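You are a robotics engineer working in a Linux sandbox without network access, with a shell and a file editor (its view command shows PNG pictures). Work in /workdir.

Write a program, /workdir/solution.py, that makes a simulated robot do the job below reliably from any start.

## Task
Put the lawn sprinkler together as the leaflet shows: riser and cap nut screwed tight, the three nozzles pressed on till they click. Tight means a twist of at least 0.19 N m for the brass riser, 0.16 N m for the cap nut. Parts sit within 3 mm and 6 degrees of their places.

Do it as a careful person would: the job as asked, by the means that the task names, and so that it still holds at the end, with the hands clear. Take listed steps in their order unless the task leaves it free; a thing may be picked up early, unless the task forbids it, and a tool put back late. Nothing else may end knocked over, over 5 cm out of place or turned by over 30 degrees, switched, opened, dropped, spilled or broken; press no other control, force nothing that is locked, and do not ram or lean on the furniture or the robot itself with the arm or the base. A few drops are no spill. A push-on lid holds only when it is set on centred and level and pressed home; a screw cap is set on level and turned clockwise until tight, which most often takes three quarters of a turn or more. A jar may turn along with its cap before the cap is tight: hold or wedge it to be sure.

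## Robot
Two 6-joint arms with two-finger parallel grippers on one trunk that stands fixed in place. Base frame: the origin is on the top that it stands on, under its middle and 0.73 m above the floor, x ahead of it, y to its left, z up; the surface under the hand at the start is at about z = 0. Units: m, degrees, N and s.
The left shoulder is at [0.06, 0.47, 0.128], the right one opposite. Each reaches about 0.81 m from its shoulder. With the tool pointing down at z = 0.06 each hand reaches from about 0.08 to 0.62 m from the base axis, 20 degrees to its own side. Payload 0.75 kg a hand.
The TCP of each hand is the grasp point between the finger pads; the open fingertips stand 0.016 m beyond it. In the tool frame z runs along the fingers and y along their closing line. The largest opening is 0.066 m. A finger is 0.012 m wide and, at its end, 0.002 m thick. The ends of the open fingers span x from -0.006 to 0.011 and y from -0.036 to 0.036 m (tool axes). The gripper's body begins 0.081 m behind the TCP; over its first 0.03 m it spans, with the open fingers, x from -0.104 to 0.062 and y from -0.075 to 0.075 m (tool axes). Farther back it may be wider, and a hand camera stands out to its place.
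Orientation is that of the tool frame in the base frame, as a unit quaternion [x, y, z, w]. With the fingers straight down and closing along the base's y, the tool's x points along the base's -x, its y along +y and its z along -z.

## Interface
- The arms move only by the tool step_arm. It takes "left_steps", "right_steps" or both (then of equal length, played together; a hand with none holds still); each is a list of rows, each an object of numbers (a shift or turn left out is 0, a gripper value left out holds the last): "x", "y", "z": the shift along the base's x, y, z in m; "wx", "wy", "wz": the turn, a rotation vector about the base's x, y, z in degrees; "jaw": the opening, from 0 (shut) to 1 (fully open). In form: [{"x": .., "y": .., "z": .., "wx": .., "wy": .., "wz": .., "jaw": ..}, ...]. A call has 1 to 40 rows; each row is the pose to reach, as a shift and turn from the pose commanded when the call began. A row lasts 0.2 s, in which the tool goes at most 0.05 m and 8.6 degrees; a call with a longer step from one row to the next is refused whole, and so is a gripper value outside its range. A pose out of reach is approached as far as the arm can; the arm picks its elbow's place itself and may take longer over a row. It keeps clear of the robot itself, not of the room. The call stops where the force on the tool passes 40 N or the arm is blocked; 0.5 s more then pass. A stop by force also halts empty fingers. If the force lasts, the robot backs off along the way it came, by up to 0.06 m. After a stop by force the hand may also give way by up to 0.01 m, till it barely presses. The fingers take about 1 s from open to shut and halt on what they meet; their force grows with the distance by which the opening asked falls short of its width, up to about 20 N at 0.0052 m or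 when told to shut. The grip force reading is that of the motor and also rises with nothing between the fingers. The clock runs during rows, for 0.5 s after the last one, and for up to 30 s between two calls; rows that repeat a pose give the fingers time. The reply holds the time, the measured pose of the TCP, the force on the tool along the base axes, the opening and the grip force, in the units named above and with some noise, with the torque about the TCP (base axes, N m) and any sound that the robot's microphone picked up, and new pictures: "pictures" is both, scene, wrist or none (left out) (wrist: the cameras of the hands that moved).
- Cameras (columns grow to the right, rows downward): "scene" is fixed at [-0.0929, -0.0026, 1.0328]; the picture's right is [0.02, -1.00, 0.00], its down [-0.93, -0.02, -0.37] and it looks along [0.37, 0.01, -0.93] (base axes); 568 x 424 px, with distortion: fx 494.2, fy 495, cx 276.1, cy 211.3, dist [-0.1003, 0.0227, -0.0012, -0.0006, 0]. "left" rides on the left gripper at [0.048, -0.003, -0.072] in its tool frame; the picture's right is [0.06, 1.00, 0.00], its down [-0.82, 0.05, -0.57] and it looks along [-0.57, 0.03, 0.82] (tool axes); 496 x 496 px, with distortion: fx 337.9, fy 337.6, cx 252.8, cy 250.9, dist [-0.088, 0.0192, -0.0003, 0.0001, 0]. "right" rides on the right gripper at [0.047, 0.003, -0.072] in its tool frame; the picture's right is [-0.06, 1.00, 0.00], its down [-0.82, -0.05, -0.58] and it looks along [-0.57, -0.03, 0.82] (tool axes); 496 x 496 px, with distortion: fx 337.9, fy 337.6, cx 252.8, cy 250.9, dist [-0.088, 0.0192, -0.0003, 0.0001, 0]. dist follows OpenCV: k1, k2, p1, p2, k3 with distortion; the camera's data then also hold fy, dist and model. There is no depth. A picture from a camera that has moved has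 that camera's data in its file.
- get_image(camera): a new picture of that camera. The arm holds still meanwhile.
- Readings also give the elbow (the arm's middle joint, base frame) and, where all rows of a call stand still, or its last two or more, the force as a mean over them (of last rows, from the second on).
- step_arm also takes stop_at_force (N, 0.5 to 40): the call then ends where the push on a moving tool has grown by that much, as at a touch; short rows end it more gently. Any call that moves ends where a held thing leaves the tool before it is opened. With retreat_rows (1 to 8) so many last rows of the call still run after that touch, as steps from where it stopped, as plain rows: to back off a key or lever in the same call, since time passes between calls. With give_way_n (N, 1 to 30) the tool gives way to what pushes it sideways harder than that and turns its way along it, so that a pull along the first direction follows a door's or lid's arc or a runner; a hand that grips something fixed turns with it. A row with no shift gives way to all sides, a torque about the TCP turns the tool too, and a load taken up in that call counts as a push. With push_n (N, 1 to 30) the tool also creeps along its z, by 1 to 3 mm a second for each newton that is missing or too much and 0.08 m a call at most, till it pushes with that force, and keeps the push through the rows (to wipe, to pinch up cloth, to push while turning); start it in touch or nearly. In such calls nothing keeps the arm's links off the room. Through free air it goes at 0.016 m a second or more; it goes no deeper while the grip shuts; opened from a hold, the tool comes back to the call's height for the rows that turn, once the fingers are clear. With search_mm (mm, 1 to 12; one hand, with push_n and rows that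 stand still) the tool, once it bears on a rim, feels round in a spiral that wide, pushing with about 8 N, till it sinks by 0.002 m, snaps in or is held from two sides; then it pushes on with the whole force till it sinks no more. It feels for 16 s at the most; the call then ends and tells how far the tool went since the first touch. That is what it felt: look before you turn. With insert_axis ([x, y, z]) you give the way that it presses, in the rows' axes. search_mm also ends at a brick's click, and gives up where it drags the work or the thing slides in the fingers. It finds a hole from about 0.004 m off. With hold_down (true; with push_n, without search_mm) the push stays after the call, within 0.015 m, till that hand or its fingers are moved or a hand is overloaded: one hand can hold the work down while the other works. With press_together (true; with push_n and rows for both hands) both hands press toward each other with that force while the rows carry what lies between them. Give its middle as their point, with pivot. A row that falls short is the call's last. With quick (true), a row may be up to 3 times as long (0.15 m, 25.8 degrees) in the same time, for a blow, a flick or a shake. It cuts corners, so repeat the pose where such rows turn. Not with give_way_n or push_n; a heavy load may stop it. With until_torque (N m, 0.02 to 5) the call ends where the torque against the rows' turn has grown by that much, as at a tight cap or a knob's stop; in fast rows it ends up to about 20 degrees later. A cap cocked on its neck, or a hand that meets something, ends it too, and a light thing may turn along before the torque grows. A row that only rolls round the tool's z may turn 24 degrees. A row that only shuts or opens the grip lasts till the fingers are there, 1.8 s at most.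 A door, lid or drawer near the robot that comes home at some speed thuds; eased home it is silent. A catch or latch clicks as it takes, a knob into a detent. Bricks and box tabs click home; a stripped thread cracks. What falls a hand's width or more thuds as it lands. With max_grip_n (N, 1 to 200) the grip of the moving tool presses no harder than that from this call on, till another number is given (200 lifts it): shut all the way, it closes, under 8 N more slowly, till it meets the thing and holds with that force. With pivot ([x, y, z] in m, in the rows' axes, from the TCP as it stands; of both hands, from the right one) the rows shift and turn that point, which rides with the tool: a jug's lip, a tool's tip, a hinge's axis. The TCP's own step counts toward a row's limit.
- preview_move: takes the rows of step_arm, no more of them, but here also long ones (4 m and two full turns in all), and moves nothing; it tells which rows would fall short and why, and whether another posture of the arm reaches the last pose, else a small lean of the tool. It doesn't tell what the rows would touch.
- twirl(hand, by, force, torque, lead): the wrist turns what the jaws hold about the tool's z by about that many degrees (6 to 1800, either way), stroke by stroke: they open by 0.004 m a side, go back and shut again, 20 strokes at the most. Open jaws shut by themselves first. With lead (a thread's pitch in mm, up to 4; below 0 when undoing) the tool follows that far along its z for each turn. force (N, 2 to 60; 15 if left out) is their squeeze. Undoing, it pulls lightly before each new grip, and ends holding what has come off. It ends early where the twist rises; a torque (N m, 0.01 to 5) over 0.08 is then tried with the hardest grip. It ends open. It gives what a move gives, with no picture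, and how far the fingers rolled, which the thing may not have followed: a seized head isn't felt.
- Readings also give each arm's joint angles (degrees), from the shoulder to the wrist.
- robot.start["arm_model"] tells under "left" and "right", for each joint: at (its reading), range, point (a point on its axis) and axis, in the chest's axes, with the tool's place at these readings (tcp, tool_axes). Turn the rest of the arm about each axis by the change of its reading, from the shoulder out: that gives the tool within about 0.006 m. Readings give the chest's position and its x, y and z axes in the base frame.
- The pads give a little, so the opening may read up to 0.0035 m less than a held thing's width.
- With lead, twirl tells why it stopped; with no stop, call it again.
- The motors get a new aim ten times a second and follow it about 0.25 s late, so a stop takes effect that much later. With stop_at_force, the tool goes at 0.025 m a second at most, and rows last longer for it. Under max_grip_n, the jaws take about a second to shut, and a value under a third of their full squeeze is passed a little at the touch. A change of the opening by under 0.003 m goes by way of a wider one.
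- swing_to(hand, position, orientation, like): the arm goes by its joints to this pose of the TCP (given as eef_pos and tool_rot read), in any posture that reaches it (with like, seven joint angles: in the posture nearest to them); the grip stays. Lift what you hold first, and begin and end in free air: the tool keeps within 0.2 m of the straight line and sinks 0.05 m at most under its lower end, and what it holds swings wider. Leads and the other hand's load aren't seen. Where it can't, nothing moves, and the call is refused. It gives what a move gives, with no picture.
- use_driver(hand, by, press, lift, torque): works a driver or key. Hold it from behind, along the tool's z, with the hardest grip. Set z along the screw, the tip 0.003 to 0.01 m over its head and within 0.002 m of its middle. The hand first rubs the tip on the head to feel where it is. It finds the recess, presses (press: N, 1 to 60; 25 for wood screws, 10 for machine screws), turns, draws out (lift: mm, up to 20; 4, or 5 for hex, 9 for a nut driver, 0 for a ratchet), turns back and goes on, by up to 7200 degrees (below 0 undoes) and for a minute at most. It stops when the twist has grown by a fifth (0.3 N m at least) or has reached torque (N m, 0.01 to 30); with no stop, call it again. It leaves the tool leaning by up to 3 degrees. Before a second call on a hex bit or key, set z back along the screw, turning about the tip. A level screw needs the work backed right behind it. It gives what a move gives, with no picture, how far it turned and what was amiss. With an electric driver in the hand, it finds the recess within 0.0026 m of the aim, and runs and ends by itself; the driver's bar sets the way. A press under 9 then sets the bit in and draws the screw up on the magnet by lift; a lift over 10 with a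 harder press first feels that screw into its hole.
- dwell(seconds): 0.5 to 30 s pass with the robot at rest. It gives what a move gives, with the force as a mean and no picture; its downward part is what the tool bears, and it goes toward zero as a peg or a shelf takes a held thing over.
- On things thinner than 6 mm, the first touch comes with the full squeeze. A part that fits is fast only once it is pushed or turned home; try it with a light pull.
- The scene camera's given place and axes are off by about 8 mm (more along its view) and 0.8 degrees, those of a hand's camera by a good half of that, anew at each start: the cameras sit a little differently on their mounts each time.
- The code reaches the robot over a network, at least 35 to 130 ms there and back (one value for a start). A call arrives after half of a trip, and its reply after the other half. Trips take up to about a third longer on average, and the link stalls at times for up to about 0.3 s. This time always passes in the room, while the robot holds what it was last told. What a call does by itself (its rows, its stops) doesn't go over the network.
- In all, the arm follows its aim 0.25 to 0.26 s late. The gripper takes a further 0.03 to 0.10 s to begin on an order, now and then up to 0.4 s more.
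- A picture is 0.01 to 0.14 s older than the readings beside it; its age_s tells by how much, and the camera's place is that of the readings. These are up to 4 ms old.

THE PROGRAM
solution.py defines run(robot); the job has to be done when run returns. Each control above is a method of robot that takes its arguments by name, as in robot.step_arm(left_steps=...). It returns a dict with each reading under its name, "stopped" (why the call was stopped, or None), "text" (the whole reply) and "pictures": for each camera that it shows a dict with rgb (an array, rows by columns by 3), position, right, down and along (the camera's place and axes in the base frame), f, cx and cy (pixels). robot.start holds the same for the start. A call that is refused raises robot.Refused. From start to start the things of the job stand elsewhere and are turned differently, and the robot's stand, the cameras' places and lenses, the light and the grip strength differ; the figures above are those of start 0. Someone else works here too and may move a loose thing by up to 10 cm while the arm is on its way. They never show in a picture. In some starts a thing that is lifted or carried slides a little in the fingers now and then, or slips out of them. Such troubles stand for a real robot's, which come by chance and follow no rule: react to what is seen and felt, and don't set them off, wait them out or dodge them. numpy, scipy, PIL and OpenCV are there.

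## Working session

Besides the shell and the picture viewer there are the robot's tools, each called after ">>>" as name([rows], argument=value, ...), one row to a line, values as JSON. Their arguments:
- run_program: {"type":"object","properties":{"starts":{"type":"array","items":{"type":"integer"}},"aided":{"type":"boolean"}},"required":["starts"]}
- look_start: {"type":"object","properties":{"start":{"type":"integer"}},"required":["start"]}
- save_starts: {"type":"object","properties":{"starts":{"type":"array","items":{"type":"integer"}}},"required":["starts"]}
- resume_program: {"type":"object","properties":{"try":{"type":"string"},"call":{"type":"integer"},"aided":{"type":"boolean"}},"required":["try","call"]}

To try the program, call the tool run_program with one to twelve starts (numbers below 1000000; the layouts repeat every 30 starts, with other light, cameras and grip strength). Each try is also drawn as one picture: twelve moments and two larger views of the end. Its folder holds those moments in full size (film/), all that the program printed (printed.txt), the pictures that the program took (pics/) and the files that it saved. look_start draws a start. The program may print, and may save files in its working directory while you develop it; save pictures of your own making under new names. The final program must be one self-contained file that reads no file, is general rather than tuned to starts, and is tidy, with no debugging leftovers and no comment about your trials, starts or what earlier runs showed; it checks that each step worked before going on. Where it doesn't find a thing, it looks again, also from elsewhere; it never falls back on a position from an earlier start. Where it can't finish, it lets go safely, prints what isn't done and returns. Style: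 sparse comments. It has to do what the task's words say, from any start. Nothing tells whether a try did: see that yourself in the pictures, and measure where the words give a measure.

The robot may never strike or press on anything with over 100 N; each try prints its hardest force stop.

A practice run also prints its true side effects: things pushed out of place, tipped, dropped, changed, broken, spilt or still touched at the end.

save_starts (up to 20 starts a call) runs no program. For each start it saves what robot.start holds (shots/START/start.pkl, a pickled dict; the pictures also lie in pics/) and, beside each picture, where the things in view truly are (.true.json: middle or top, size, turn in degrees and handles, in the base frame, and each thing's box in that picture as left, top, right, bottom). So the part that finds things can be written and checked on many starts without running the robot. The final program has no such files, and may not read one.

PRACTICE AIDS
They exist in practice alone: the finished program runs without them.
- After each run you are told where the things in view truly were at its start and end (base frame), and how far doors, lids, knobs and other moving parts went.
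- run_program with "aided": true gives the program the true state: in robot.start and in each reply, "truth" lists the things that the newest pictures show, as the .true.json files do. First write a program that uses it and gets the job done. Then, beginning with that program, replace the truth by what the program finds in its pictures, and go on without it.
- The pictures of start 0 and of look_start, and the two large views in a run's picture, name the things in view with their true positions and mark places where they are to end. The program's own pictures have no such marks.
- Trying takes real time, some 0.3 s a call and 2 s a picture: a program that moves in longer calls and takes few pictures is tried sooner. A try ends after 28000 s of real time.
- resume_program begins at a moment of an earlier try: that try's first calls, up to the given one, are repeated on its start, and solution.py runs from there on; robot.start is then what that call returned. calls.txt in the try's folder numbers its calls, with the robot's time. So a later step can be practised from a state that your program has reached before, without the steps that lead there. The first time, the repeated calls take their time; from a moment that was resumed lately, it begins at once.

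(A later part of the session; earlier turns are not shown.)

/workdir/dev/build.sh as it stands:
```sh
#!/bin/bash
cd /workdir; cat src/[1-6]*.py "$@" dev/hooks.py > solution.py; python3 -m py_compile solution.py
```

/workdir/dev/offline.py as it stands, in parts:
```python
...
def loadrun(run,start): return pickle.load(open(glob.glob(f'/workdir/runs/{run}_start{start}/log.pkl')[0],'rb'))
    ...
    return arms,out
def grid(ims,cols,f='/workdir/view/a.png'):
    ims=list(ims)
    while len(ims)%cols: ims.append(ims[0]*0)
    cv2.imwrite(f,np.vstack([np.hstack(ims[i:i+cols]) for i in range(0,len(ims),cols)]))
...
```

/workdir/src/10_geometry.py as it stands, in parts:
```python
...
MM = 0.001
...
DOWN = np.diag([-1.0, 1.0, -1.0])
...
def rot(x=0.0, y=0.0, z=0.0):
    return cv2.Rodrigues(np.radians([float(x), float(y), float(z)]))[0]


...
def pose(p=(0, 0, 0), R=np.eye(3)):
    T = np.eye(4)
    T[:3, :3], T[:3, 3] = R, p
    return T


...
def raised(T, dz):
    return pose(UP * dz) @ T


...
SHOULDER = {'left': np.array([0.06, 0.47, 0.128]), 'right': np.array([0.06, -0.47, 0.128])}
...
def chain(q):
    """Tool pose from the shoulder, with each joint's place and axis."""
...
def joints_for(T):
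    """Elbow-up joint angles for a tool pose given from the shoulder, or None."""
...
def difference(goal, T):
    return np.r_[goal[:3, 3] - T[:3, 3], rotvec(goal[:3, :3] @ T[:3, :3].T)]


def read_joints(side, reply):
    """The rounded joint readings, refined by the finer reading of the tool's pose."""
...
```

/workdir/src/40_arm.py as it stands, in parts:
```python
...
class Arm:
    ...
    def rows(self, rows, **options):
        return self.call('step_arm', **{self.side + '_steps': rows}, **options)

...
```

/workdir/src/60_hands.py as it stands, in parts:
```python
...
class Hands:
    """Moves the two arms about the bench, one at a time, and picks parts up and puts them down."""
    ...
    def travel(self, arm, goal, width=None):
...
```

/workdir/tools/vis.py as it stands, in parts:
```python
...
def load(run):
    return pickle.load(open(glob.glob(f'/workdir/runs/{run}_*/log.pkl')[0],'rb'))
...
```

```bash
cd /workdir; grep -v "{'name': '[a-z -]*', 'centre.*}$" runs/009_start7/out.txt | cut -c1-420; tail -20 runs/009_start16/out.txt | grep -v name | cut -c1-250|head -8
```

```text
[3] cal foot share 0.87 pos [363.81 -79.8    7.51] tilt 4.3 moved [-1.19 -9.8  -4.49  0.67 -4.23  0.  ]
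[5] cal foot share 0.92 pos [373.77 -70.62   2.33] tilt 3.9 moved [ 8.77 -0.62 -9.67  0.59 -3.85 -0.  ]
[7] cal foot share 0.87 pos [368.66 -77.23   5.38] tilt 3.8 moved [ 3.66 -7.23 -6.62  0.48 -3.74 -0.  ]
[9] cal foot share 0.93 pos [374.31 -83.63   9.36] tilt 3.6 moved [  9.31 -13.63  -2.64   0.58  -3.55   0.  ]
[9] cal [351.94 -78.14  12.  ] 0.9259 [-0.   -0.06 -0.29 -3.11  1.64 -1.68 -2.23  5.06 -4.76  0.04 -0.18 -0.17  0.   -0.    1.42]
[20] cal foot share 0.91 pos [371.3  -73.41  12.24] tilt 1.7 moved [ 6.3  -3.41  0.24  0.86  1.52  0.  ]
[22] cal foot share 0.95 pos [361.96 -80.36  12.04] tilt 1.3 moved [ -3.04 -10.36   0.04  -0.12   1.27   0.  ]
[24] cal foot share 0.96 pos [367.9  -71.14  12.61] tilt 1.6 moved [ 2.9  -1.14  0.61  0.41  1.53  0.  ]
[26] cal foot share 0.95 pos [360.66 -63.89  14.27] tilt 1.7 moved [-4.34  6.11  2.27  0.41  1.63  0.  ]
[26] cal [366.64 -70.08  12.  ] 1.4068 [ 0.6   0.17 -0.13 -1.36 -0.77 -0.77  4.66  5.22 -0.1   0.18 -0.02 -0.04 -0.12 -0.05 -0.03]
[34] CHECKPOINT setup
[34] grit screen [(np.float64(0.0052172555874951156), 'right', 0, -75, 60), (np.float64(1.0071461233501664), 'right', 10, -75, 45), (np.float64(2.8454443083620538), 'right', 20, -120, 45), (np.float64(4.765948513134919), 'right', 30, -180, 45)]
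[36] loose grit screen share 0.91 pos [ 211.78 -272.29    0.01] tilt 0.1 moved [ 1.14 -0.21  0.01  0.09 -0.06  0.  ]
[43] at grasp [ 0.92  4.71  5.02  0.95 -0.18 -0.58]
[45] gripped 0.0279 20.0
[47] held grit screen share 0.70 pos [ 217.21 -264.46   39.54] tilt 2.0 moved [ 0.08  0.13 -0.07 -0.33  1.72  0.03]
[51] held grit screen share 0.70 pos [366.39 -69.74  72.68] tilt 1.6 moved [ 0.43  0.45 -0.13  1.17 -0.81  0.03]
[51] foot foot share 0.91 pos [366.65 -70.41  12.61] tilt 0.1 moved [ 0.01 -0.33  0.61  0.03 -0.07  0.  ]
[58] at entry [-2.11 -1.27 -0.33  0.1   0.33 -0.14]
[59] held grit screen share 0.71 pos [368.66 -69.21  59.97] tilt 1.1 moved [-0.22 -0.28  1.03  0.05 -0.71  0.02]
[59] foot foot share 0.91 pos [366.46 -70.35  12.7 ] tilt 0.1 moved [-0.19 -0.27  0.7   0.12 -0.04  0.  ]
[60]   lower [  0.47   0.66 -16.05  -0.07   0.01   0.52] [3.2, 3.2, 5.5] [-0.13  1.11  0.17  0.17 -0.1   0.04]
[61]   lower [ -0.21   0.12 -11.67  -0.59   0.1    0.08] [3.1, 3.2, 5.2] [ 0.    1.37 -0.1  -0.06  0.38 -0.16]
[62]   lower [-0.01  0.37 -9.56 -0.3   0.13 -0.22] [-4.6, -5.0, 2.7] [ 0.22  1.35 -0.79 -0.31  0.41  0.01]
[63]   lower [-0.98 -0.65 -6.88 -0.35  0.28 -0.38] [-3.3, -4.6, 1.8] [ 0.14  1.15 -0.55 -0.14 -0.21  0.11]
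[64]   lower [-0.57 -0.27 -4.83 -0.82 -0.05  0.29] [9.0, 9.9, 11.1] [ 0.37  1.45  0.2  -0.23  0.08  0.32]
[65]   lower [-0.53 -0.05 -4.95 -0.46  0.31  0.16] [-4.3, -6.5, 2.8] [ 0.21  1.55 -0.73 -0.26  0.41  0.03]
[65] left 0.005
[68] [{'name': 'grit screen', 'centre': [0.365, -0.07, 0.052], 'size': [0.029, 0.028, 0.027], 'yaw': 154.0, 'tilt': 0, 'foot_top_z': [0.038, 0.065]}] [{'name': 'sprinkler foot', 'centre': [0.384, -0.07, 0.034], 'size': [0.164, 0.202, 0.044], 'yaw': -90.0, 'tilt': 0, 'foot_top_z': [0.012, 0.056]}]
[68] CHECKPOINT screen
[68] brass riser [(np.float64(0.0056089531488516505), 'right', 0, -150, 60)]
[70] loose brass riser share 0.43 pos [ 354.07 -336.74   12.01] tilt 1.1 moved [ 2.43 -0.66  0.01 -0.25 -1.1  -1.02]
[73] at grasp [ 0.28  0.33 -0.49  0.06 -0.08  0.  ]
[75] gripped 0.0495 19.9
[77] held brass riser share 0.49 pos [ 356.21 -335.97   49.23] tilt 1.4 moved [-0.92 -0.13  3.7   0.72  0.29  0.02]
[80] held brass riser share 0.57 pos [366.61 -70.06  85.02] tilt 1.2 moved [-0.6  -0.99  0.77 -1.53  0.55 -0.02]
[80] foot foot share 0.94 pos [366.44 -70.54  12.37] tilt 0.1 moved [-0.2  -0.45  0.37  0.09 -0.04  0.  ]
[86] at entry [-0.1   3.18  2.01  0.9   0.28 -0.14]
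[87] held brass riser share 0.59 pos [366.55 -74.04  65.27] tilt 1.0 moved [ 0.01 -0.03  0.02 -0.04 -0.02 -0.  ]
[87] foot foot share 0.98 pos [366.51 -70.19  12.78] tilt 0.0 moved [-0.13 -0.11  0.78 -0.   -0.    0.  ]
[88]   lower [  1.27  -1.13 -19.77  -0.23  -0.14   0.12] [-0.4, 1.0, 3.2] [ 0.17  0.99  0.59 -0.25 -0.36  0.17]
[89]   lower [  0.54  -1.37 -17.39  -0.43   0.15   0.1 ] [1.4, 1.1, 6.2] [ 0.16  1.16  0.44 -0.59 -0.04  0.16]
[90]   lower [  0.5   -1.43 -17.32  -0.31   0.33   0.07] [-3.4, -3.8, 4.7] [ 0.07  1.37  0.44 -0.36 -0.03  0.04]
[90] left 0.0173
[91] held brass riser share 0.57 pos [365.75 -69.32  59.76] tilt 0.8 moved [-0.2  -0.21  0.17 -0.69  1.03  0.  ]
[91] [{'name': 'brass riser', 'centre': [0.365, -0.068, 0.096], 'size': [0.051, 0.051, 0.079], 'yaw': -132.0, 'tilt': 0, 'foot_top_z': [0.056, 0.135]}] [{'name': 'sprinkler foot', 'centre': [0.384, -0.07, 0.034], 'size': [0.164, 0.202, 0.044], 'yaw': -90.0, 'tilt': 0, 'foot_top_z': [0.012, 0.056]}]
[91] CHECKPOINT riser_on
[92]    text: fingers rolled: 248.0 | strokes: 5
[92] time_s: 185.9
left_eef_pos: [0.2308, 0.4833, 0.269]
left_tool_rot: [0.011, 0.999, 0.03, 0.017]
left_ft_force: [-0.9, -0.4, 0.0]
left_mean force: [-0.07, 0.01, 0.28]
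left_ft_torque: [0.01, -0.03, 0.03]
left_grip_width: 0.066
left_grip_force: 0.2
left_joint angles: [-0.4, -36.2, 0.0, 114.0, -3.6, 100.2, -2.3]
left_elbow: [-0.069, 0.4689, 0.405]
right_eef_pos: [0.3666, -0.0725, 0.0613]
right_tool_rot: [0.884, 0.468, 0.004, -0.016]
right_ft_force: [-0.6, 0.5, 0.1]
right_mean force: [0.15, 0.7, 0.2]
right_ft_torque: [0.11, -0.17, 0.02]
right_grip_width: 0.0657
right_grip_force: 0.0
right_joint angles: [51.8, 32.4, 0.0, 74.8, 1.6, 71.6, 175.4]
right_elbow: [0.191, -0.304, 0.35]
chest position: [-0.0001, -0.0001, 0.1279]
chest axes: [[1.0, 0.0, 0.0], [0.0, 1.0, 0.0], [0.0, 0.0, 1.0]]
fingers rolled: 248.0
strokes: 5
[93] [{'name': 'brass riser', 'centre': [0.365, -0.07, 0.087], 'size': [0.051, 0.051, 0.079], 'yaw': -40.0, 'tilt': 0, 'foot_top_z': [0.048, 0.127]}] [{'name': 'sprinkler foot', 'centre': [0.384, -0.07, 0.034], 'size': [0.164, 0.202, 0.044], 'yaw': -90.0, 'tilt': 0, 'foot_top_z': [0.012, 0.056]}]
[94]    text: fingers rolled: 3.0 | strokes: 3 | stopped: the arm has no room for the strokes
[94] time_s: 210.2
left_eef_pos: [0.2308, 0.4833, 0.269]
left_tool_rot: [0.011, 0.999, 0.03, 0.017]
left_ft_force: [0.3, -0.3, 0.5]
left_ft_torque: [0.02, -0.01, 0.0]
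left_grip_width: 0.066
left_grip_force: 0.0
left_joint angles: [-0.4, -36.2, 0.0, 114.0, -3.6, 100.2, -2.3]
left_elbow: [-0.069, 0.4689, 0.405]
right_eef_pos: [0.3643, -0.0749, 0.061]
right_tool_rot: [0.884, 0.466, -0.004, -0.02]
right_ft_force: [0.2, 0.1, -0.6]
right_ft_torque: [-0.1, -0.51, 0.09]
right_grip_width: 0.0501
right_grip_force: 19.8
right_joint angles: [51.5, 32.3, 0.0, 75.0, 2.4, 72.3, 175.1]
right_elbow: [0.1911, -0.3052, 0.35]
chest position: [-0.0001, -0.0001, 0.1279]
chest axes: [[1.0, 0.0, 0.0], [0.0, 1.0, 0.0], [0.0, 0.0, 1.0]]
fingers rolled: 3.0
strokes: 3
stopped: the arm has no room for the strokes
[95] [{'name': 'brass riser', 'centre': [0.365, -0.07, 0.087], 'size': [0.051, 0.051, 0.079], 'yaw': -40.0, 'tilt': 0, 'foot_top_z': [0.048, 0.127]}] [{'name': 'sprinkler foot', 'centre': [0.384, -0.07, 0.034], 'size': [0.164, 0.202, 0.044], 'yaw': -90.0, 'tilt': 0, 'foot_top_z': [0.012, 0.056]}]
[36] loose grit screen share 0.01 pos [ 303.82 -243.14   12.  ] tilt 0.0 moved [ 0.26  0.11  0.   -0.    0.   -0.  ]
[47] at grasp [ 0.7  -1.66 -0.96 -0.02  0.07  0.22]
[48] gripped 0.0 18.0
[50] Traceback (most recent call last):
  File "solution.py", line 958, in run
    _inner_run(Rec(robot))
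    ~~~~~~~~~~^^^^^^^^^^^^
  File "solution.py", line 861, in run
```

View /workdir/runs/009_start7/notes.png

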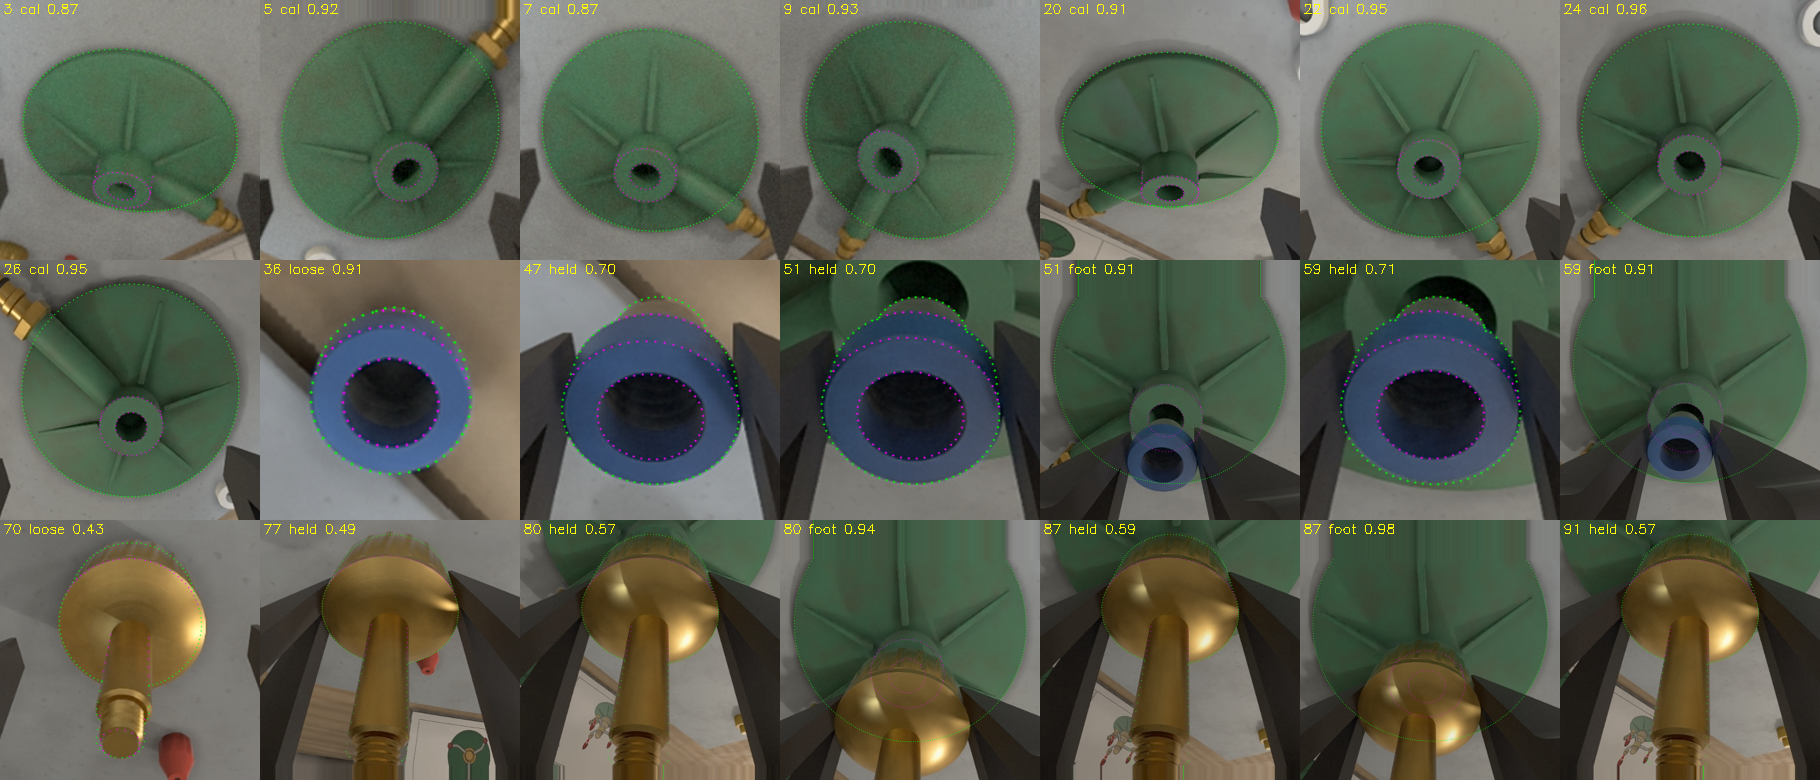

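```bash
cd /workdir; cat > /tmp/lag2.py <<'E'
exec(open('/workdir/dev/offline.py').read())
np.set_printoptions(precision=2, suppress=True, linewidth=200, sign=' ', floatmode='fixed')
def track(L,h):
    T=pose(np.array(L[0][2][h+'_eef_pos'])-SHOULDER[h],DOWN); q=read_joints(h,L[0][2]); out=[]; t=0
    for i,(n,kw,r) in enumerate(L):
        if i==0: continue
        if n not in('step_arm','get_image') or r.get('stopped') or 'out of reach' in r['text']: break
        if n=='step_arm' and h+'_steps' in kw:
            row=kw[h+'_steps'][-1]; T=pose(T[:3,3]+[row.get(k,0) for k in 'xyz'],rot(*[row.get(k,0) for k in('wx','wy','wz')])@T[:3,:3])
            q1=read_joints(h,r); out.append((i,len(kw[h+'_steps']),T,q1,q1-q,r['time_s']-t)); q=q1
        if 'time_s' in r: t=r['time_s']
    return out
if __name__=='__main__':
    L=loadrun('009',7); c0=None
    for i,n,T,q,dq,dt in track(L,'right'):
        c=joints_for(pose([0,0,.006])@T); dc=c-c0 if c0 is not None else c*0; c0=c
        if i>33: print(i,n,'%.1f'%dt,'q',q[1:3].round(),'dc',np.clip(dc,-9.99,9.99),'dq',np.clip(dq,-9.99,9.99),'lag',c-q)
E
python3 /tmp/lag2.py
```

```text
34 1 0.8 q [-6.00 90.00] dc [ 0.00  0.00  0.00  0.00  0.00  0.00] dq [ 0.24  0.00 -0.00 -0.18 -0.07  0.06] lag [-0.09  0.27 -1.52  0.05  0.40 -0.08]
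35 8 2.3 q [-13.00 134.00] dc [-9.99 -6.97  9.99 -0.12 -9.99  2.47] dq [-9.99 -6.97  9.99  0.05 -9.99  2.01] lag [-0.06  0.27 -0.19 -0.12  0.02  0.38]
36 1 0.8 q [-13.00 135.00] dc [ 0.00  0.00  0.00  0.00  0.00  0.00] dq [-0.05  0.10  0.16 -0.03 -0.24 -0.02] lag [-0.01  0.17 -0.36 -0.09  0.26  0.40]
37 1 0.8 q [-11.00 135.00] dc [ 0.00  2.39  0.65 -0.67 -3.15  0.32] dq [-0.06  2.30  0.55 -0.29 -2.96  0.40] lag [ 0.05  0.25 -0.25 -0.46  0.07  0.32]
38 2 1.0 q [ -8.00 137.00] dc [-0.32  2.44  1.61  0.81 -4.07 -0.78] dq [-0.09  2.63  1.62  0.28 -4.32 -0.54] lag [-0.18  0.06 -0.26  0.07  0.32  0.07]
39 1 0.8 q [ -6.00 138.00] dc [ 0.00  1.57  1.04  0.07 -2.56  0.02] dq [-0.04  1.47  1.20  0.10 -2.68 -0.06] lag [-0.13  0.16 -0.42  0.04  0.44  0.15]
40 1 0.8 q [ -6.00 137.00] dc [ 0.00  0.25 -1.37  0.05 -0.04  0.00] dq [ 0.01  0.36 -0.66  0.08 -0.10  0.16] lag [-0.14  0.05 -1.13  0.01  0.50 -0.01]
41 1 0.8 q [ -6.00 138.00] dc [-0.00 -0.06  1.46  0.00  1.02 -0.00] dq [ 0.00  0.19  0.62 -0.17  0.60  0.15] lag [-0.15 -0.20 -0.29  0.18  0.92 -0.17]
42 1 0.7 q [ -7.00 137.00] dc [ 0.00 -1.79 -1.40  0.11 -1.24  0.00] dq [-0.11 -0.97 -0.73  0.56 -0.47 -0.61] lag [-0.04 -1.02 -0.96 -0.27  0.14  0.44]
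43 1 0.8 q [ -6.00 138.00] dc [-0.00  2.36  1.76 -0.76  0.02 -0.01] dq [ 0.04  1.26  1.13 -1.10 -0.30  0.27] lag [-0.07  0.08 -0.34  0.07  0.46  0.17]
44 1 1.0 q [ -6.00 138.00] dc [ 0.00  0.00  0.00  0.00  0.00  0.00] dq [-0.01  0.06  0.06 -0.03  0.03  0.13] lag [-0.07  0.02 -0.40  0.10  0.43  0.04]
45 1 0.8 q [ -6.00 138.00] dc [ 0.00  0.00  0.00  0.00  0.00  0.00] dq [ 0.00  0.00  0.00  0.00  0.00  0.00] lag [-0.07  0.02 -0.40  0.10  0.43  0.04]
46 3 1.1 q [-11.00 134.00] dc [ 0.13 -6.28 -4.69  1.01  7.56  0.67] dq [-0.01 -5.30 -3.99  0.88  7.25  0.66] lag [ 0.07 -0.95 -1.10  0.22  0.73  0.05]
47 1 0.8 q [-11.00 134.00] dc [ 0.00  0.00  0.00  0.00  0.00  0.00] dq [-0.02 -0.02 -0.03  0.04  0.02 -0.02] lag [ 0.09 -0.93 -1.07  0.18  0.71  0.07]
48 11 2.8 q [ 31.00  70.00] dc [ 0.81  9.99 -9.99 -2.21  9.99 -9.16] dq [ 0.80  9.99 -9.99 -1.89  9.99 -8.75] lag [ 0.10  0.32 -2.14 -0.14  1.22 -0.34]
49 1 0.8 q [ 31.00  69.00] dc [ 0.00 -2.21 -0.74  0.63  0.21  0.02] dq [ 0.02 -0.14 -1.29  0.22  0.55 -0.23] lag [ 0.08 -1.75 -1.60  0.27  0.89 -0.08]
50 1 0.8 q [ 30.00  70.00] dc [-0.00 -0.46  1.98 -0.59 -1.14 -0.02] dq [-0.01 -0.61  1.24  0.01 -0.86 -0.28] lag [ 0.09 -1.60 -0.86 -0.34  0.61  0.18]
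51 1 0.8 q [ 30.00  70.00] dc [ 0.00  0.00  0.00  0.00  0.00  0.00] dq [ 0.01 -0.04  0.05 -0.02 -0.03  0.00] lag [ 0.08 -1.56 -0.91 -0.32  0.64  0.18]
52 1 0.8 q [ 32.00  69.00] dc [ 0.01  3.34 -2.05 -0.18  1.66  0.57] dq [ 0.01  1.45 -0.91 -0.41  0.99  0.60] lag [ 0.08  0.34 -2.05 -0.09  1.31  0.15]
53 1 0.8 q [ 32.00  68.00] dc [ 0.00  0.22 -0.15  0.72 -0.00  0.03] dq [ 0.00  0.61 -0.69  0.32  0.43  0.00] lag [ 0.08 -0.06 -1.50  0.31  0.87  0.18]
54 1 0.7 q [ 33.00  70.00] dc [-0.00 -0.08  2.11 -0.56 -1.25 -0.02] dq [ 0.01  0.03  1.40  0.00 -0.95 -0.02] lag [ 0.06 -0.17 -0.80 -0.26  0.57  0.18]
55 1 0.8 q [ 32.00  69.00] dc [-0.00 -1.75 -1.75 -0.11 -0.18 -0.01] dq [ 0.06 -0.26 -0.72 -0.21 -0.33  0.04] lag [ 0.00 -1.65 -1.83 -0.16  0.72  0.13]
56 1 0.8 q [ 32.00  70.00] dc [-0.00 -0.07  1.80 -0.00 -0.09  0.00] dq [-0.02 -0.15  0.69 -0.15 -0.05 -0.04] lag [ 0.02 -1.58 -0.72 -0.01  0.69  0.17]
57 1 0.9 q [ 32.00  70.00] dc [ 0.00  1.84 -1.37  0.48  0.82  0.02] dq [ 0.02  0.11 -0.18  0.35  0.27  0.02] lag [ 0.01  0.15 -1.92  0.12  1.23  0.17]
58 1 0.8 q [ 33.00  69.00] dc [-0.00  0.12 -0.09 -0.70 -0.88 -0.03] dq [-0.01  0.49 -0.82 -0.45  0.07 -0.01] lag [ 0.02 -0.23 -1.19 -0.14  0.28  0.15]
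59 1 0.8 q [ 33.00  69.00] dc [ 0.00  0.00  0.00  0.00  0.00  0.00] dq [ 0.00  0.03 -0.07  0.00  0.02  0.00] lag [ 0.01 -0.26 -1.12 -0.14  0.26  0.15]
60 1 0.8 q [ 33.00  70.00] dc [-0.50  0.23  1.67  1.33 -0.17  0.04] dq [-0.31  0.06  0.89  0.92 -0.42  0.19] lag [-0.18 -0.09 -0.34  0.26  0.51  0.00]
61 1 0.8 q [ 33.00  70.00] dc [-0.01  0.22  0.65  0.02 -0.87 -0.81] dq [-0.13 -0.01  0.87  0.23 -1.33 -0.60] lag [-0.05  0.13 -0.56  0.05  0.98 -0.21]
62 1 0.8 q [ 33.00  71.00] dc [ 0.30  0.21 -0.66 -0.45 -0.03 -0.02] dq [ 0.09  0.21  0.05 -0.20 -0.05 -0.17] lag [ 0.16  0.13 -1.26 -0.19  1.01 -0.06]
63 1 0.8 q [ 33.00  70.00] dc [-0.06  0.11  0.24  0.07 -1.06 -0.00] dq [ 0.02  0.32 -0.03 -0.10 -0.42 -0.11] lag [ 0.08 -0.09 -0.99 -0.03  0.37  0.05]
64 1 0.7 q [ 33.00  71.00] dc [ 0.00  0.10  1.48  0.47 -0.40  0.52] dq [-0.24 -0.14  0.65  0.57 -0.67  0.30] lag [ 0.32  0.16 -0.16 -0.13  0.64  0.27]
65 1 0.8 q [ 33.00  71.00] dc [ 0.05  0.13 -1.01 -0.55  0.43 -0.09] dq [ 0.22  0.01 -0.03 -0.52  0.09  0.22] lag [ 0.16  0.29 -1.14 -0.15  0.98 -0.03]
66 1 1.4 q [ 33.00  71.00] dc [ 0.00  0.00  0.00  0.00  0.00  0.00] dq [-0.19 -0.01 -0.04  0.08 -0.03 -0.05] lag [ 0.34  0.30 -1.10 -0.23  1.01  0.01]
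67 3 1.2 q [ 32.00  68.00] dc [-0.19 -3.44 -4.03  0.11  5.04 -0.01] dq [ 0.11 -1.41 -3.48  0.03  5.15  0.06] lag [ 0.05 -1.73 -1.65 -0.14  0.90 -0.07]
68 1 0.8 q [ 32.00  67.00] dc [ 0.00  0.00  0.00  0.00  0.00  0.00] dq [-0.00  0.00 -0.09 -0.00  0.10  0.00] lag [ 0.05 -1.73 -1.57 -0.14  0.80 -0.07]
69 11 2.8 q [ -0.00 121.00] dc [-9.99 -9.99  9.99  1.06 -9.99  9.99] dq [-9.99 -9.99  9.99  0.75 -9.99  9.99] lag [-0.16  0.05 -0.53  0.17  0.45  0.12]
70 1 0.8 q [ -0.00 121.00] dc [ 0.00  0.00  0.00  0.00  0.00  0.00] dq [-0.01  0.01  0.12 -0.01 -0.21  0.11] lag [-0.15  0.04 -0.65  0.17  0.66  0.01]
71 1 0.8 q [   1.00  122.00] dc [-0.11  1.63  1.17 -1.18 -3.32  1.71] dq [-0.10  1.49  1.21 -0.71 -3.28  1.29] lag [-0.16  0.18 -0.69 -0.29  0.62  0.43]
72 2 1.0 q [   4.00  123.00] dc [-0.06  2.29  1.22 -0.01 -3.37 -0.62] dq [-0.06  2.43  0.98 -0.08 -3.11 -0.07] lag [-0.16  0.05 -0.45 -0.22  0.35 -0.12]
73 1 0.7 q [   5.00  124.00] dc [ 0.00  1.39  1.10 -0.00 -2.64  0.00] dq [-0.04  1.45  0.95  0.01 -2.46 -0.02] lag [-0.12 -0.01 -0.30 -0.23  0.17 -0.09]
74 1 1.7 q [   5.00  124.00] dc [ 0.00  0.00  0.00  0.00  0.00  0.00] dq [-0.03  0.00  0.15  0.08 -0.21 -0.03] lag [-0.09 -0.01 -0.45 -0.31  0.38 -0.06]
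75 1 0.8 q [   5.00  124.00] dc [ 0.00  0.00  0.00  0.00  0.00  0.00] dq [ 0.00  0.00  0.00  0.00  0.00  0.00] lag [-0.09 -0.01 -0.45 -0.31  0.38 -0.06]
76 3 1.2 q [   1.00  121.00] dc [ 0.11 -5.12 -3.61  0.04  6.40 -0.02] dq [ 0.03 -3.74 -3.04 -0.08  6.31 -0.05] lag [-0.01 -1.39 -1.02 -0.19  0.46 -0.02]
77 1 0.8 q [   1.00  121.00] dc [ 0.00  0.00  0.00  0.00  0.00  0.00] dq [-0.00 -0.01 -0.06 -0.00  0.10  0.00] lag [-0.01 -1.38 -0.96 -0.19  0.36 -0.02]
78 11 2.9 q [ 32.00  69.00] dc [ 9.99  9.99 -9.99  0.65  9.99 -9.99] dq [ 9.99  9.99 -9.99  0.50  9.99 -9.99] lag [-0.10 -0.10 -0.70 -0.04  0.17  0.18]
79 1 0.8 q [ 32.00  68.00] dc [-0.00 -2.20 -2.07 -0.36  1.10 -0.02] dq [-0.04 -0.63 -0.70 -0.12  0.19 -0.00] lag [-0.06 -1.66 -2.06 -0.27  1.08  0.17]
80 1 0.8 q [ 32.00  68.00] dc [ 0.00  0.00  0.00  0.00  0.00  0.00] dq [-0.01 -0.07 -0.09 -0.00  0.05 -0.00] lag [-0.05 -1.60 -1.97 -0.27  1.03  0.17]
81 1 0.8 q [ 31.00  71.00] dc [-0.01 -0.86  4.82  0.00 -4.85 -0.00] dq [ 0.01 -0.37  3.20 -0.22 -3.78  0.01] lag [-0.07 -2.08 -0.35 -0.05 -0.04  0.16]
82 1 0.8 q [ 31.00  72.00] dc [ 0.00 -0.03  0.91  0.40 -1.23  0.02] dq [-0.01 -0.06  0.90  0.22 -1.07 -0.09] lag [-0.06 -2.05 -0.34  0.13 -0.19  0.26]
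83 1 0.8 q [ 31.00  73.00] dc [ 0.00  0.00  0.00  0.00 -0.18  0.00] dq [ 0.00 -0.05  0.32  0.13 -0.35  0.11] lag [-0.07 -2.00 -0.65 -0.00 -0.03  0.15]
84 1 0.8 q [ 31.00  73.00] dc [ 0.00  1.81 -1.23 -0.55  1.02 -0.02] dq [-0.02  0.01 -0.07 -0.40  0.02  0.03] lag [-0.04 -0.20 -1.82 -0.15  0.98  0.10]
85 1 0.7 q [ 31.00  72.00] dc [ 0.00  0.18 -0.42  0.72  0.32  0.03] dq [ 0.01  0.19 -0.74  0.68  0.43 -0.25] lag [-0.05 -0.22 -1.50 -0.11  0.87  0.38]
86 1 0.8 q [ 31.00  73.00] dc [-0.00 -0.06  1.48 -0.92 -0.01 -0.04] dq [-0.02 -0.00  0.69 -0.96  0.06  0.10] lag [-0.03 -0.27 -0.71 -0.08  0.80  0.24]
87 1 0.8 q [ 31.00  73.00] dc [ 0.00  0.00  0.00  0.00  0.00  0.00] dq [-0.02  0.03  0.00 -0.01  0.05 -0.01] lag [-0.02 -0.30 -0.72 -0.07  0.75  0.25]
88 1 0.8 q [ 32.00  73.00] dc [-0.01  0.27  0.40  1.07 -1.90  0.05] dq [-0.01  0.17  0.32  1.10 -1.25 -0.02] lag [-0.02 -0.21 -0.63 -0.10  0.09  0.31]
89 1 0.8 q [ 32.00  73.00] dc [-0.01  0.15  0.37 -0.45 -0.51 -0.02] dq [-0.00  0.00  0.48 -0.11 -0.81  0.01] lag [-0.03 -0.06 -0.74 -0.43  0.39  0.28]
90 1 0.8 q [ 32.00  73.00] dc [-0.00  0.20  0.02  0.01 -0.01  0.00] dq [ 0.09  0.01 -0.01 -0.22 -0.02  0.12] lag [-0.12  0.13 -0.71 -0.20  0.40  0.16]
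91 1 0.8 q [ 32.00  73.00] dc [ 0.00  0.00  0.00  0.00  0.00  0.00] dq [ 0.00  0.01  0.00 -0.00 -0.01 -0.00] lag [-0.12  0.12 -0.72 -0.20  0.41  0.16]
```

```bash
cd /workdir; cat > dev/exp6.py <<'E'
def run(robot):
    job = Hands(robot); arm = job.arms[1]
    job.travel(arm, pose([0.36, -0.06, 0.125], rot(z=50) @ DOWN))
    c = arm.q + arm.lag; D = []
    def go(cs, tag, idle=0):
        nonlocal c
        T0 = chain(c)[0]; rows = [dict(zip(('x', 'y', 'z', 'wx', 'wy', 'wz'), difference(chain(x)[0], T0).tolist())) for x in list(cs) + [cs[-1]] * idle]
        arm.rows(rows); c = cs[-1].copy(); D.append((tag, np.array(cs), idle, arm.q.copy(), arm.reply['time_s']))
    go([c], 'init')
    mode = int(robot.start['pictures']['scene']['position'][2] > 1.02 and abs(robot.start['pictures']['scene']['position'][0] + 0.0929) < 1e-3)
    rng = np.random.default_rng(1)
    try:
        if mode:
            for j, s in ((1, .18), (2, .18), (4, .09), (0, .09), (3, .09)):
                for d in [1] * 12 + [-1] * 24 + [1] * 20 + [-1] * 8:
                    go([c + np.eye(6)[j] * s * d], ('A', j))
        else:
            home = c.copy(); Th = chain(home)[0]
            for n, idle in ((1, 0), (2, 0), (4, 0), (8, 0), (4, 2)):
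                for rep in range(5):
                    top = pose(np.r_[rng.uniform(-3, 3, 2), 30] * MM) @ Th
                    go([c + (joints_for(top) - c) * (i + 1) / 3 for i in range(3)], ('up', n, idle))
                    for k in range(5):
                        dz = (16, 8, 8, 4, 4)[k] * MM
                        go([joints_for(raised(top, -dz * (i + 1) / n)) for i in range(n)], ('down', n, idle, k), idle); top = raised(top, -dz)
            amp = np.array([.3, 1.3, 1., .45, .6, .4])
            for n in (6, 10):
                for rep in range(14):
                    t = joints_for(pose(rng.uniform(-5, 5, 3) * MM) @ Th)
                    go([t + amp * (-1) ** i * (1 - i / n) * 1.2 for i in range(n)] + [t], ('ring', n))
    finally:
        pickle.dump(D, open('D.pkl', 'wb'))


LIMIT = 500
E
dev/build.sh dev/exp6.py; timeout 200 python3 dev/mock.py 0 7
```

```text
calls 324 real 0 cpu 1
MOCK 0 323 calls 230.4999999999987 s
calls 182 real 0 cpu 1
MOCK 7 181 calls 266.29999999999933 s
```

>>> run_program(starts=[0,7], aided=true)

```text
start 0: the program ran to its end; ended at 256 s after 323 calls; force stops 0; side effects: none; picture: runs/010_start0/film.png
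truly, at the start (base frame, m): grit screen middle [0.236, -0.08, 0.026], turned 121.0 degrees; bearing bush middle [0.352, -0.125, 0.018], turned 152.0 degrees; three-arm rotor middle [0.32, 0.347, 0.024], turned 44.0 degrees; brass riser middle [0.203, -0.244, 0.046], turned -98.0 degrees; cap nut middle [0.457, -0.284, 0.023], turned 177.0 degrees; arm nozzle middle [0.365, -0.244, 0.024], turned 70.0 degrees; arm nozzle middle [0.409, -0.347, 0.012], turned -146.0 degrees; arm nozzle middle [0.249, -0.147, 0.024], turned -169.0 degrees; sprinkler foot middle [0.384, 0.03, 0.034], turned -90.0 degrees; grey work board middle [0.365, 0.03, 0.006], turned -90.0 degrees; leaflet middle [0.621, 0.044, 0.133], turned -91.0 degrees; washing basket middle [0.325, -0.53, 0.043], turned -90.0 degrees; blue t-shirt middle [0.333, -0.553, 0.048], its own corners (two of the hem, then the upper outer ends) [[0.427, -0.544, 0.008], [0.323, -0.572, 0.006], [0.414, -0.424, 0.016], [0.402, -0.612, 0.005]], the middle of its top edge [0.223, -0.52, 0.009], 12% lying open
truly, at the end (base frame, m): grit screen middle [0.236, -0.08, 0.026], turned 121.0 degrees; bearing bush middle [0.352, -0.125, 0.018], turned 152.0 degrees; three-arm rotor middle [0.32, 0.347, 0.024], turned 44.0 degrees; brass riser middle [0.203, -0.244, 0.046], turned -98.0 degrees; cap nut middle [0.457, -0.284, 0.023], turned 177.0 degrees; arm nozzle middle [0.365, -0.244, 0.024], turned 70.0 degrees; arm nozzle middle [0.249, -0.147, 0.024], turned -169.0 degrees; sprinkler foot middle [0.384, 0.03, 0.034], turned -90.0 degrees; grey work board middle [0.365, 0.03, 0.006], turned -90.0 degrees; leaflet middle [0.621, 0.044, 0.133], turned -91.0 degrees
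calls 324 real 118 cpu 1

start 7: the program ran to its end; ended at 282 s after 181 calls; force stops 0; side effects: none; picture: runs/010_start7/film.png
truly, at the start (base frame, m): grit screen middle [0.209, -0.272, 0.014], turned 144.0 degrees; bearing bush middle [0.246, -0.08, 0.018], turned -175.0 degrees; three-arm rotor middle [0.342, 0.236, 0.024], turned 4.0 degrees; brass riser middle [0.35, -0.336, 0.052], turned -170.0 degrees; cap nut middle [0.283, -0.185, 0.023], turned 23.0 degrees; arm nozzle middle [0.42, -0.292, 0.024], turned -79.0 degrees; arm nozzle middle [0.24, -0.121, 0.024], turned -57.0 degrees; arm nozzle middle [0.353, -0.443, 0.012], turned -39.0 degrees; sprinkler foot middle [0.384, -0.07, 0.034], turned -90.0 degrees; grey work board middle [0.365, -0.07, 0.006], turned -90.0 degrees; leaflet middle [0.629, -0.053, 0.133], turned -90.0 degrees; washing basket middle [0.325, -0.63, 0.043], turned -90.0 degrees; blue t-shirt middle [0.333, -0.653, 0.048], its own corners (two of the hem, then the upper outer ends) [[0.427, -0.644, 0.008], [0.323, -0.672, 0.006], [0.414, -0.524, 0.016], [0.402, -0.712, 0.005]], the middle of its top edge [0.223, -0.62, 0.009], 12% lying open; grease tin middle [0.67, -0.49, 0.031], turned -90.0 degrees
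truly, at the end (base frame, m): grit screen middle [0.209, -0.272, 0.014], turned 144.0 degrees; bearing bush middle [0.246, -0.08, 0.018], turned -175.0 degrees; three-arm rotor middle [0.342, 0.236, 0.024], turned 4.0 degrees; brass riser middle [0.35, -0.336, 0.052], turned -170.0 degrees; cap nut middle [0.283, -0.185, 0.023], turned 23.0 degrees; arm nozzle middle [0.42, -0.292, 0.024], turned -79.0 degrees; arm nozzle middle [0.24, -0.121, 0.024], turned -57.0 degrees; arm nozzle middle [0.353, -0.443, 0.012], turned -39.0 degrees; sprinkler foot middle [0.384, -0.07, 0.034], turned -90.0 degrees; grey work board middle [0.365, -0.07, 0.006], turned -90.0 degrees; leaflet middle [0.629, -0.053, 0.133], turned -90.0 degrees
calls 182 real 122 cpu 1
```

```bash
cd /workdir; cat > /tmp/id.py <<'E'
exec(open('/workdir/dev/offline.py').read())
np.set_printoptions(precision=2, suppress=True, linewidth=200, sign=' ', floatmode='fixed')
D=pickle.load(open('runs/010_start0/D.pkl','rb'))
im=np.full((700,1750,3),255,np.uint8)
for k,j in enumerate((1,2,4,0,3)):
    S=[d for d in D if d[0]==('A',j)]; c=np.array([d[1][-1] for d in S]); q=np.array([d[3] for d in S])
    sc=70 if j in(1,2) else 140
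    pts=np.c_[(c[:,j]-c[:,j].mean())*sc+175+350*k,175-(q[:,j]-q[:,j].mean())*sc]
    cv2.polylines(im,[np.int32(pts)],False,(200,200,200),1)
    for p in pts: cv2.circle(im,tuple(np.int32(p)),2,(0,0,255),-1)
    cv2.putText(im,f'j{j} {sc}px/deg',(350*k+5,15),0,.5,(0,0,0))
    for i,col in zip(range(6),((0,0,0),(0,0,255),(0,160,0),(255,0,0),(200,0,200),(0,180,200))):
        cv2.polylines(im,[np.int32(np.c_[np.arange(len(c))*5+350*k+10,525-((c-q)[:,i]-(c-q)[:,i].mean())*120])],False,col,1)
cv2.imwrite('view/a.png',im)
D=pickle.load(open('runs/010_start7/D.pkl','rb')); import collections
G=collections.defaultdict(list)
for tag,cs,idle,q,t in D[1:]:
    e=difference(chain(q)[0],chain(cs[-1])[0]); e[:3]=rot(z=-54)@e[:3]*1e3; G[tag].append(np.r_[cs[-1]-q,e[:3]])
for k,v in G.items(): print(k,np.mean(v,0),np.std(v,0))
E
python3 /tmp/id.py
```

```text
('up', 1, 0) [  0.08  -0.46  -1.33  -0.29   0.22   0.36  -4.08   0.32 -10.92] [ 0.15  0.58  0.08  0.02  0.04  0.14  0.19  1.34  5.22]
('down', 1, 0, 0) [ 0.08 -0.24 -0.38 -0.28 -0.41  0.34 -2.93  0.26 -4.07] [ 0.15  0.53  0.06  0.02  0.04  0.13  0.11  1.31  4.47]
('down', 1, 0, 1) [ 0.08 -0.12 -0.39 -0.28 -0.40  0.33 -3.03  0.30 -3.09] [ 0.11  0.39  0.08  0.01  0.05  0.12  0.23  1.01  3.85]
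('down', 1, 0, 2) [ 0.07  0.06 -0.54 -0.27 -0.36  0.32 -3.47  0.33 -2.19] [ 0.12  0.36  0.11  0.02  0.08  0.11  0.29  1.10  3.56]
('down', 1, 0, 3) [ 0.08  0.19 -0.46 -0.28 -0.33  0.34 -3.00  0.24 -0.62] [ 0.11  0.34  0.10  0.02  0.08  0.09  0.15  0.94  2.71]
('down', 1, 0, 4) [ 0.08  0.28 -0.47 -0.28 -0.39  0.35 -3.24  0.24  0.12] [ 0.11  0.27  0.09  0.02  0.04  0.09  0.33  1.01  2.54]
('up', 2, 0) [  0.19  -0.61  -1.18  -0.31   0.15   0.44  -3.74  -0.58 -11.42] [ 0.08  0.31  0.17  0.03  0.10  0.07  0.30  0.76  2.44]
('down', 2, 0, 0) [ 0.19 -0.38 -0.30 -0.30 -0.43  0.41 -2.69 -0.59 -4.87] [ 0.08  0.29  0.12  0.03  0.09  0.04  0.26  0.68  2.38]
('down', 2, 0, 1) [ 0.19 -0.18 -0.39 -0.32 -0.38  0.40 -2.92 -0.59 -3.55] [ 0.07  0.27  0.10  0.01  0.05  0.05  0.37  0.64  2.82]
('down', 2, 0, 2) [ 0.19  0.03 -0.46 -0.32 -0.35  0.38 -3.13 -0.60 -2.02] [ 0.08  0.27  0.10  0.02  0.07  0.05  0.27  0.69  2.56]
('down', 2, 0, 3) [ 0.19  0.15 -0.44 -0.33 -0.36  0.38 -3.05 -0.51 -0.86] [ 0.08  0.24  0.14  0.03  0.08  0.05  0.45  0.65  2.35]
('down', 2, 0, 4) [ 0.19  0.29 -0.54 -0.33 -0.33  0.38 -3.32 -0.56 -0.21] [ 0.06  0.24  0.14  0.03  0.05  0.05  0.46  0.55  2.24]
('up', 4, 0) [ 0.16 -0.32 -1.25 -0.36  0.15  0.40 -4.00 -0.15 -9.26] [ 0.15  0.41  0.17  0.02  0.10  0.15  0.30  1.36  4.16]
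('down', 4, 0, 0) [ 0.17 -0.09 -0.29 -0.36 -0.41  0.40 -2.56 -0.23 -2.31] [ 0.15  0.38  0.10  0.01  0.05  0.13  0.23  1.32  3.31]
('down', 4, 0, 1) [ 0.13  0.07 -0.34 -0.36 -0.40  0.39 -2.74  0.07 -1.14] [ 0.12  0.35  0.06  0.00  0.04  0.10  0.12  1.11  2.97]
('down', 4, 0, 2) [ 0.15  0.23 -0.33 -0.36 -0.43  0.39 -2.80 -0.05  0.42] [ 0.11  0.30  0.16  0.01  0.08  0.08  0.44  1.03  2.86]
('down', 4, 0, 3) [ 0.14  0.32 -0.40 -0.35 -0.38  0.38 -2.89 -0.01  0.80] [ 0.10  0.25  0.13  0.01  0.05  0.08  0.45  0.95  2.45]
('down', 4, 0, 4) [ 0.14  0.41 -0.43 -0.34 -0.39  0.38 -3.03 -0.07  1.48] [ 0.11  0.24  0.13  0.01  0.05  0.08  0.39  0.98  2.10]
('up', 8, 0) [  0.15  -0.68  -1.06  -0.36   0.06   0.38  -3.61  -0.10 -11.44] [ 0.12  0.55  0.07  0.01  0.05  0.14  0.27  1.05  4.96]
('down', 8, 0, 0) [ 0.15 -0.42 -0.30 -0.36 -0.40  0.36 -2.62 -0.03 -5.21] [ 0.12  0.49  0.08  0.02  0.02  0.11  0.27  1.01  4.41]
('down', 8, 0, 1) [ 0.14 -0.22 -0.33 -0.36 -0.42  0.38 -2.87 -0.01 -3.59] [ 0.10  0.46  0.14  0.02  0.07  0.07  0.36  0.89  4.51]
('down', 8, 0, 2) [ 0.15 -0.01 -0.32 -0.37 -0.41  0.38 -2.76  0.02 -1.71] [ 0.10  0.41  0.16  0.02  0.07  0.08  0.38  0.89  3.22]
('down', 8, 0, 3) [ 0.15  0.11 -0.41 -0.37 -0.37  0.39 -3.00 -0.08 -1.11] [ 0.10  0.38  0.18  0.01  0.12  0.08  0.37  0.88  3.32]
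('down', 8, 0, 4) [ 0.14  0.22 -0.43 -0.35 -0.39  0.38 -3.10 -0.05 -0.23] [ 0.09  0.33  0.09  0.01  0.07  0.08  0.32  0.81  3.03]
('up', 4, 2) [ 0.19 -0.37 -1.17 -0.36  0.12  0.42 -3.82 -0.39 -9.32] [ 0.12  0.37  0.10  0.02  0.07  0.10  0.21  1.15  3.37]
('down', 4, 2, 0) [ 0.18 -0.15 -0.23 -0.37 -0.45  0.41 -2.47 -0.28 -2.49] [ 0.12  0.35  0.07  0.02  0.03  0.10  0.20  1.13  3.16]
('down', 4, 2, 1) [ 0.18  0.01 -0.44 -0.37 -0.33  0.41 -2.89 -0.31 -2.18] [ 0.12  0.31  0.06  0.01  0.06  0.09  0.20  1.11  2.73]
('down', 4, 2, 2) [ 0.17  0.18 -0.44 -0.37 -0.37  0.40 -3.05 -0.23 -0.65] [ 0.12  0.24  0.13  0.01  0.09  0.09  0.25  1.02  2.48]
('down', 4, 2, 3) [ 0.17  0.31 -0.44 -0.35 -0.34  0.40 -2.92 -0.29  0.50] [ 0.11  0.22  0.14  0.01  0.07  0.09  0.41  1.00  2.07]
('down', 4, 2, 4) [ 0.16  0.41 -0.45 -0.36 -0.37  0.39 -3.05 -0.19  1.31] [ 0.10  0.20  0.16  0.01  0.09  0.08  0.47  0.90  2.27]
('ring', 6) [ 0.12 -0.37 -0.68 -0.34 -0.24  0.24 -3.76  0.15 -6.67] [ 0.05  0.32  0.18  0.08  0.12  0.07  0.66  0.53  2.87]
('ring', 10) [ 0.10 -0.33 -0.80 -0.30 -0.17  0.11 -4.04  0.15 -7.00] [ 0.03  0.28  0.13  0.08  0.11  0.10  0.43  0.48  2.24]
```

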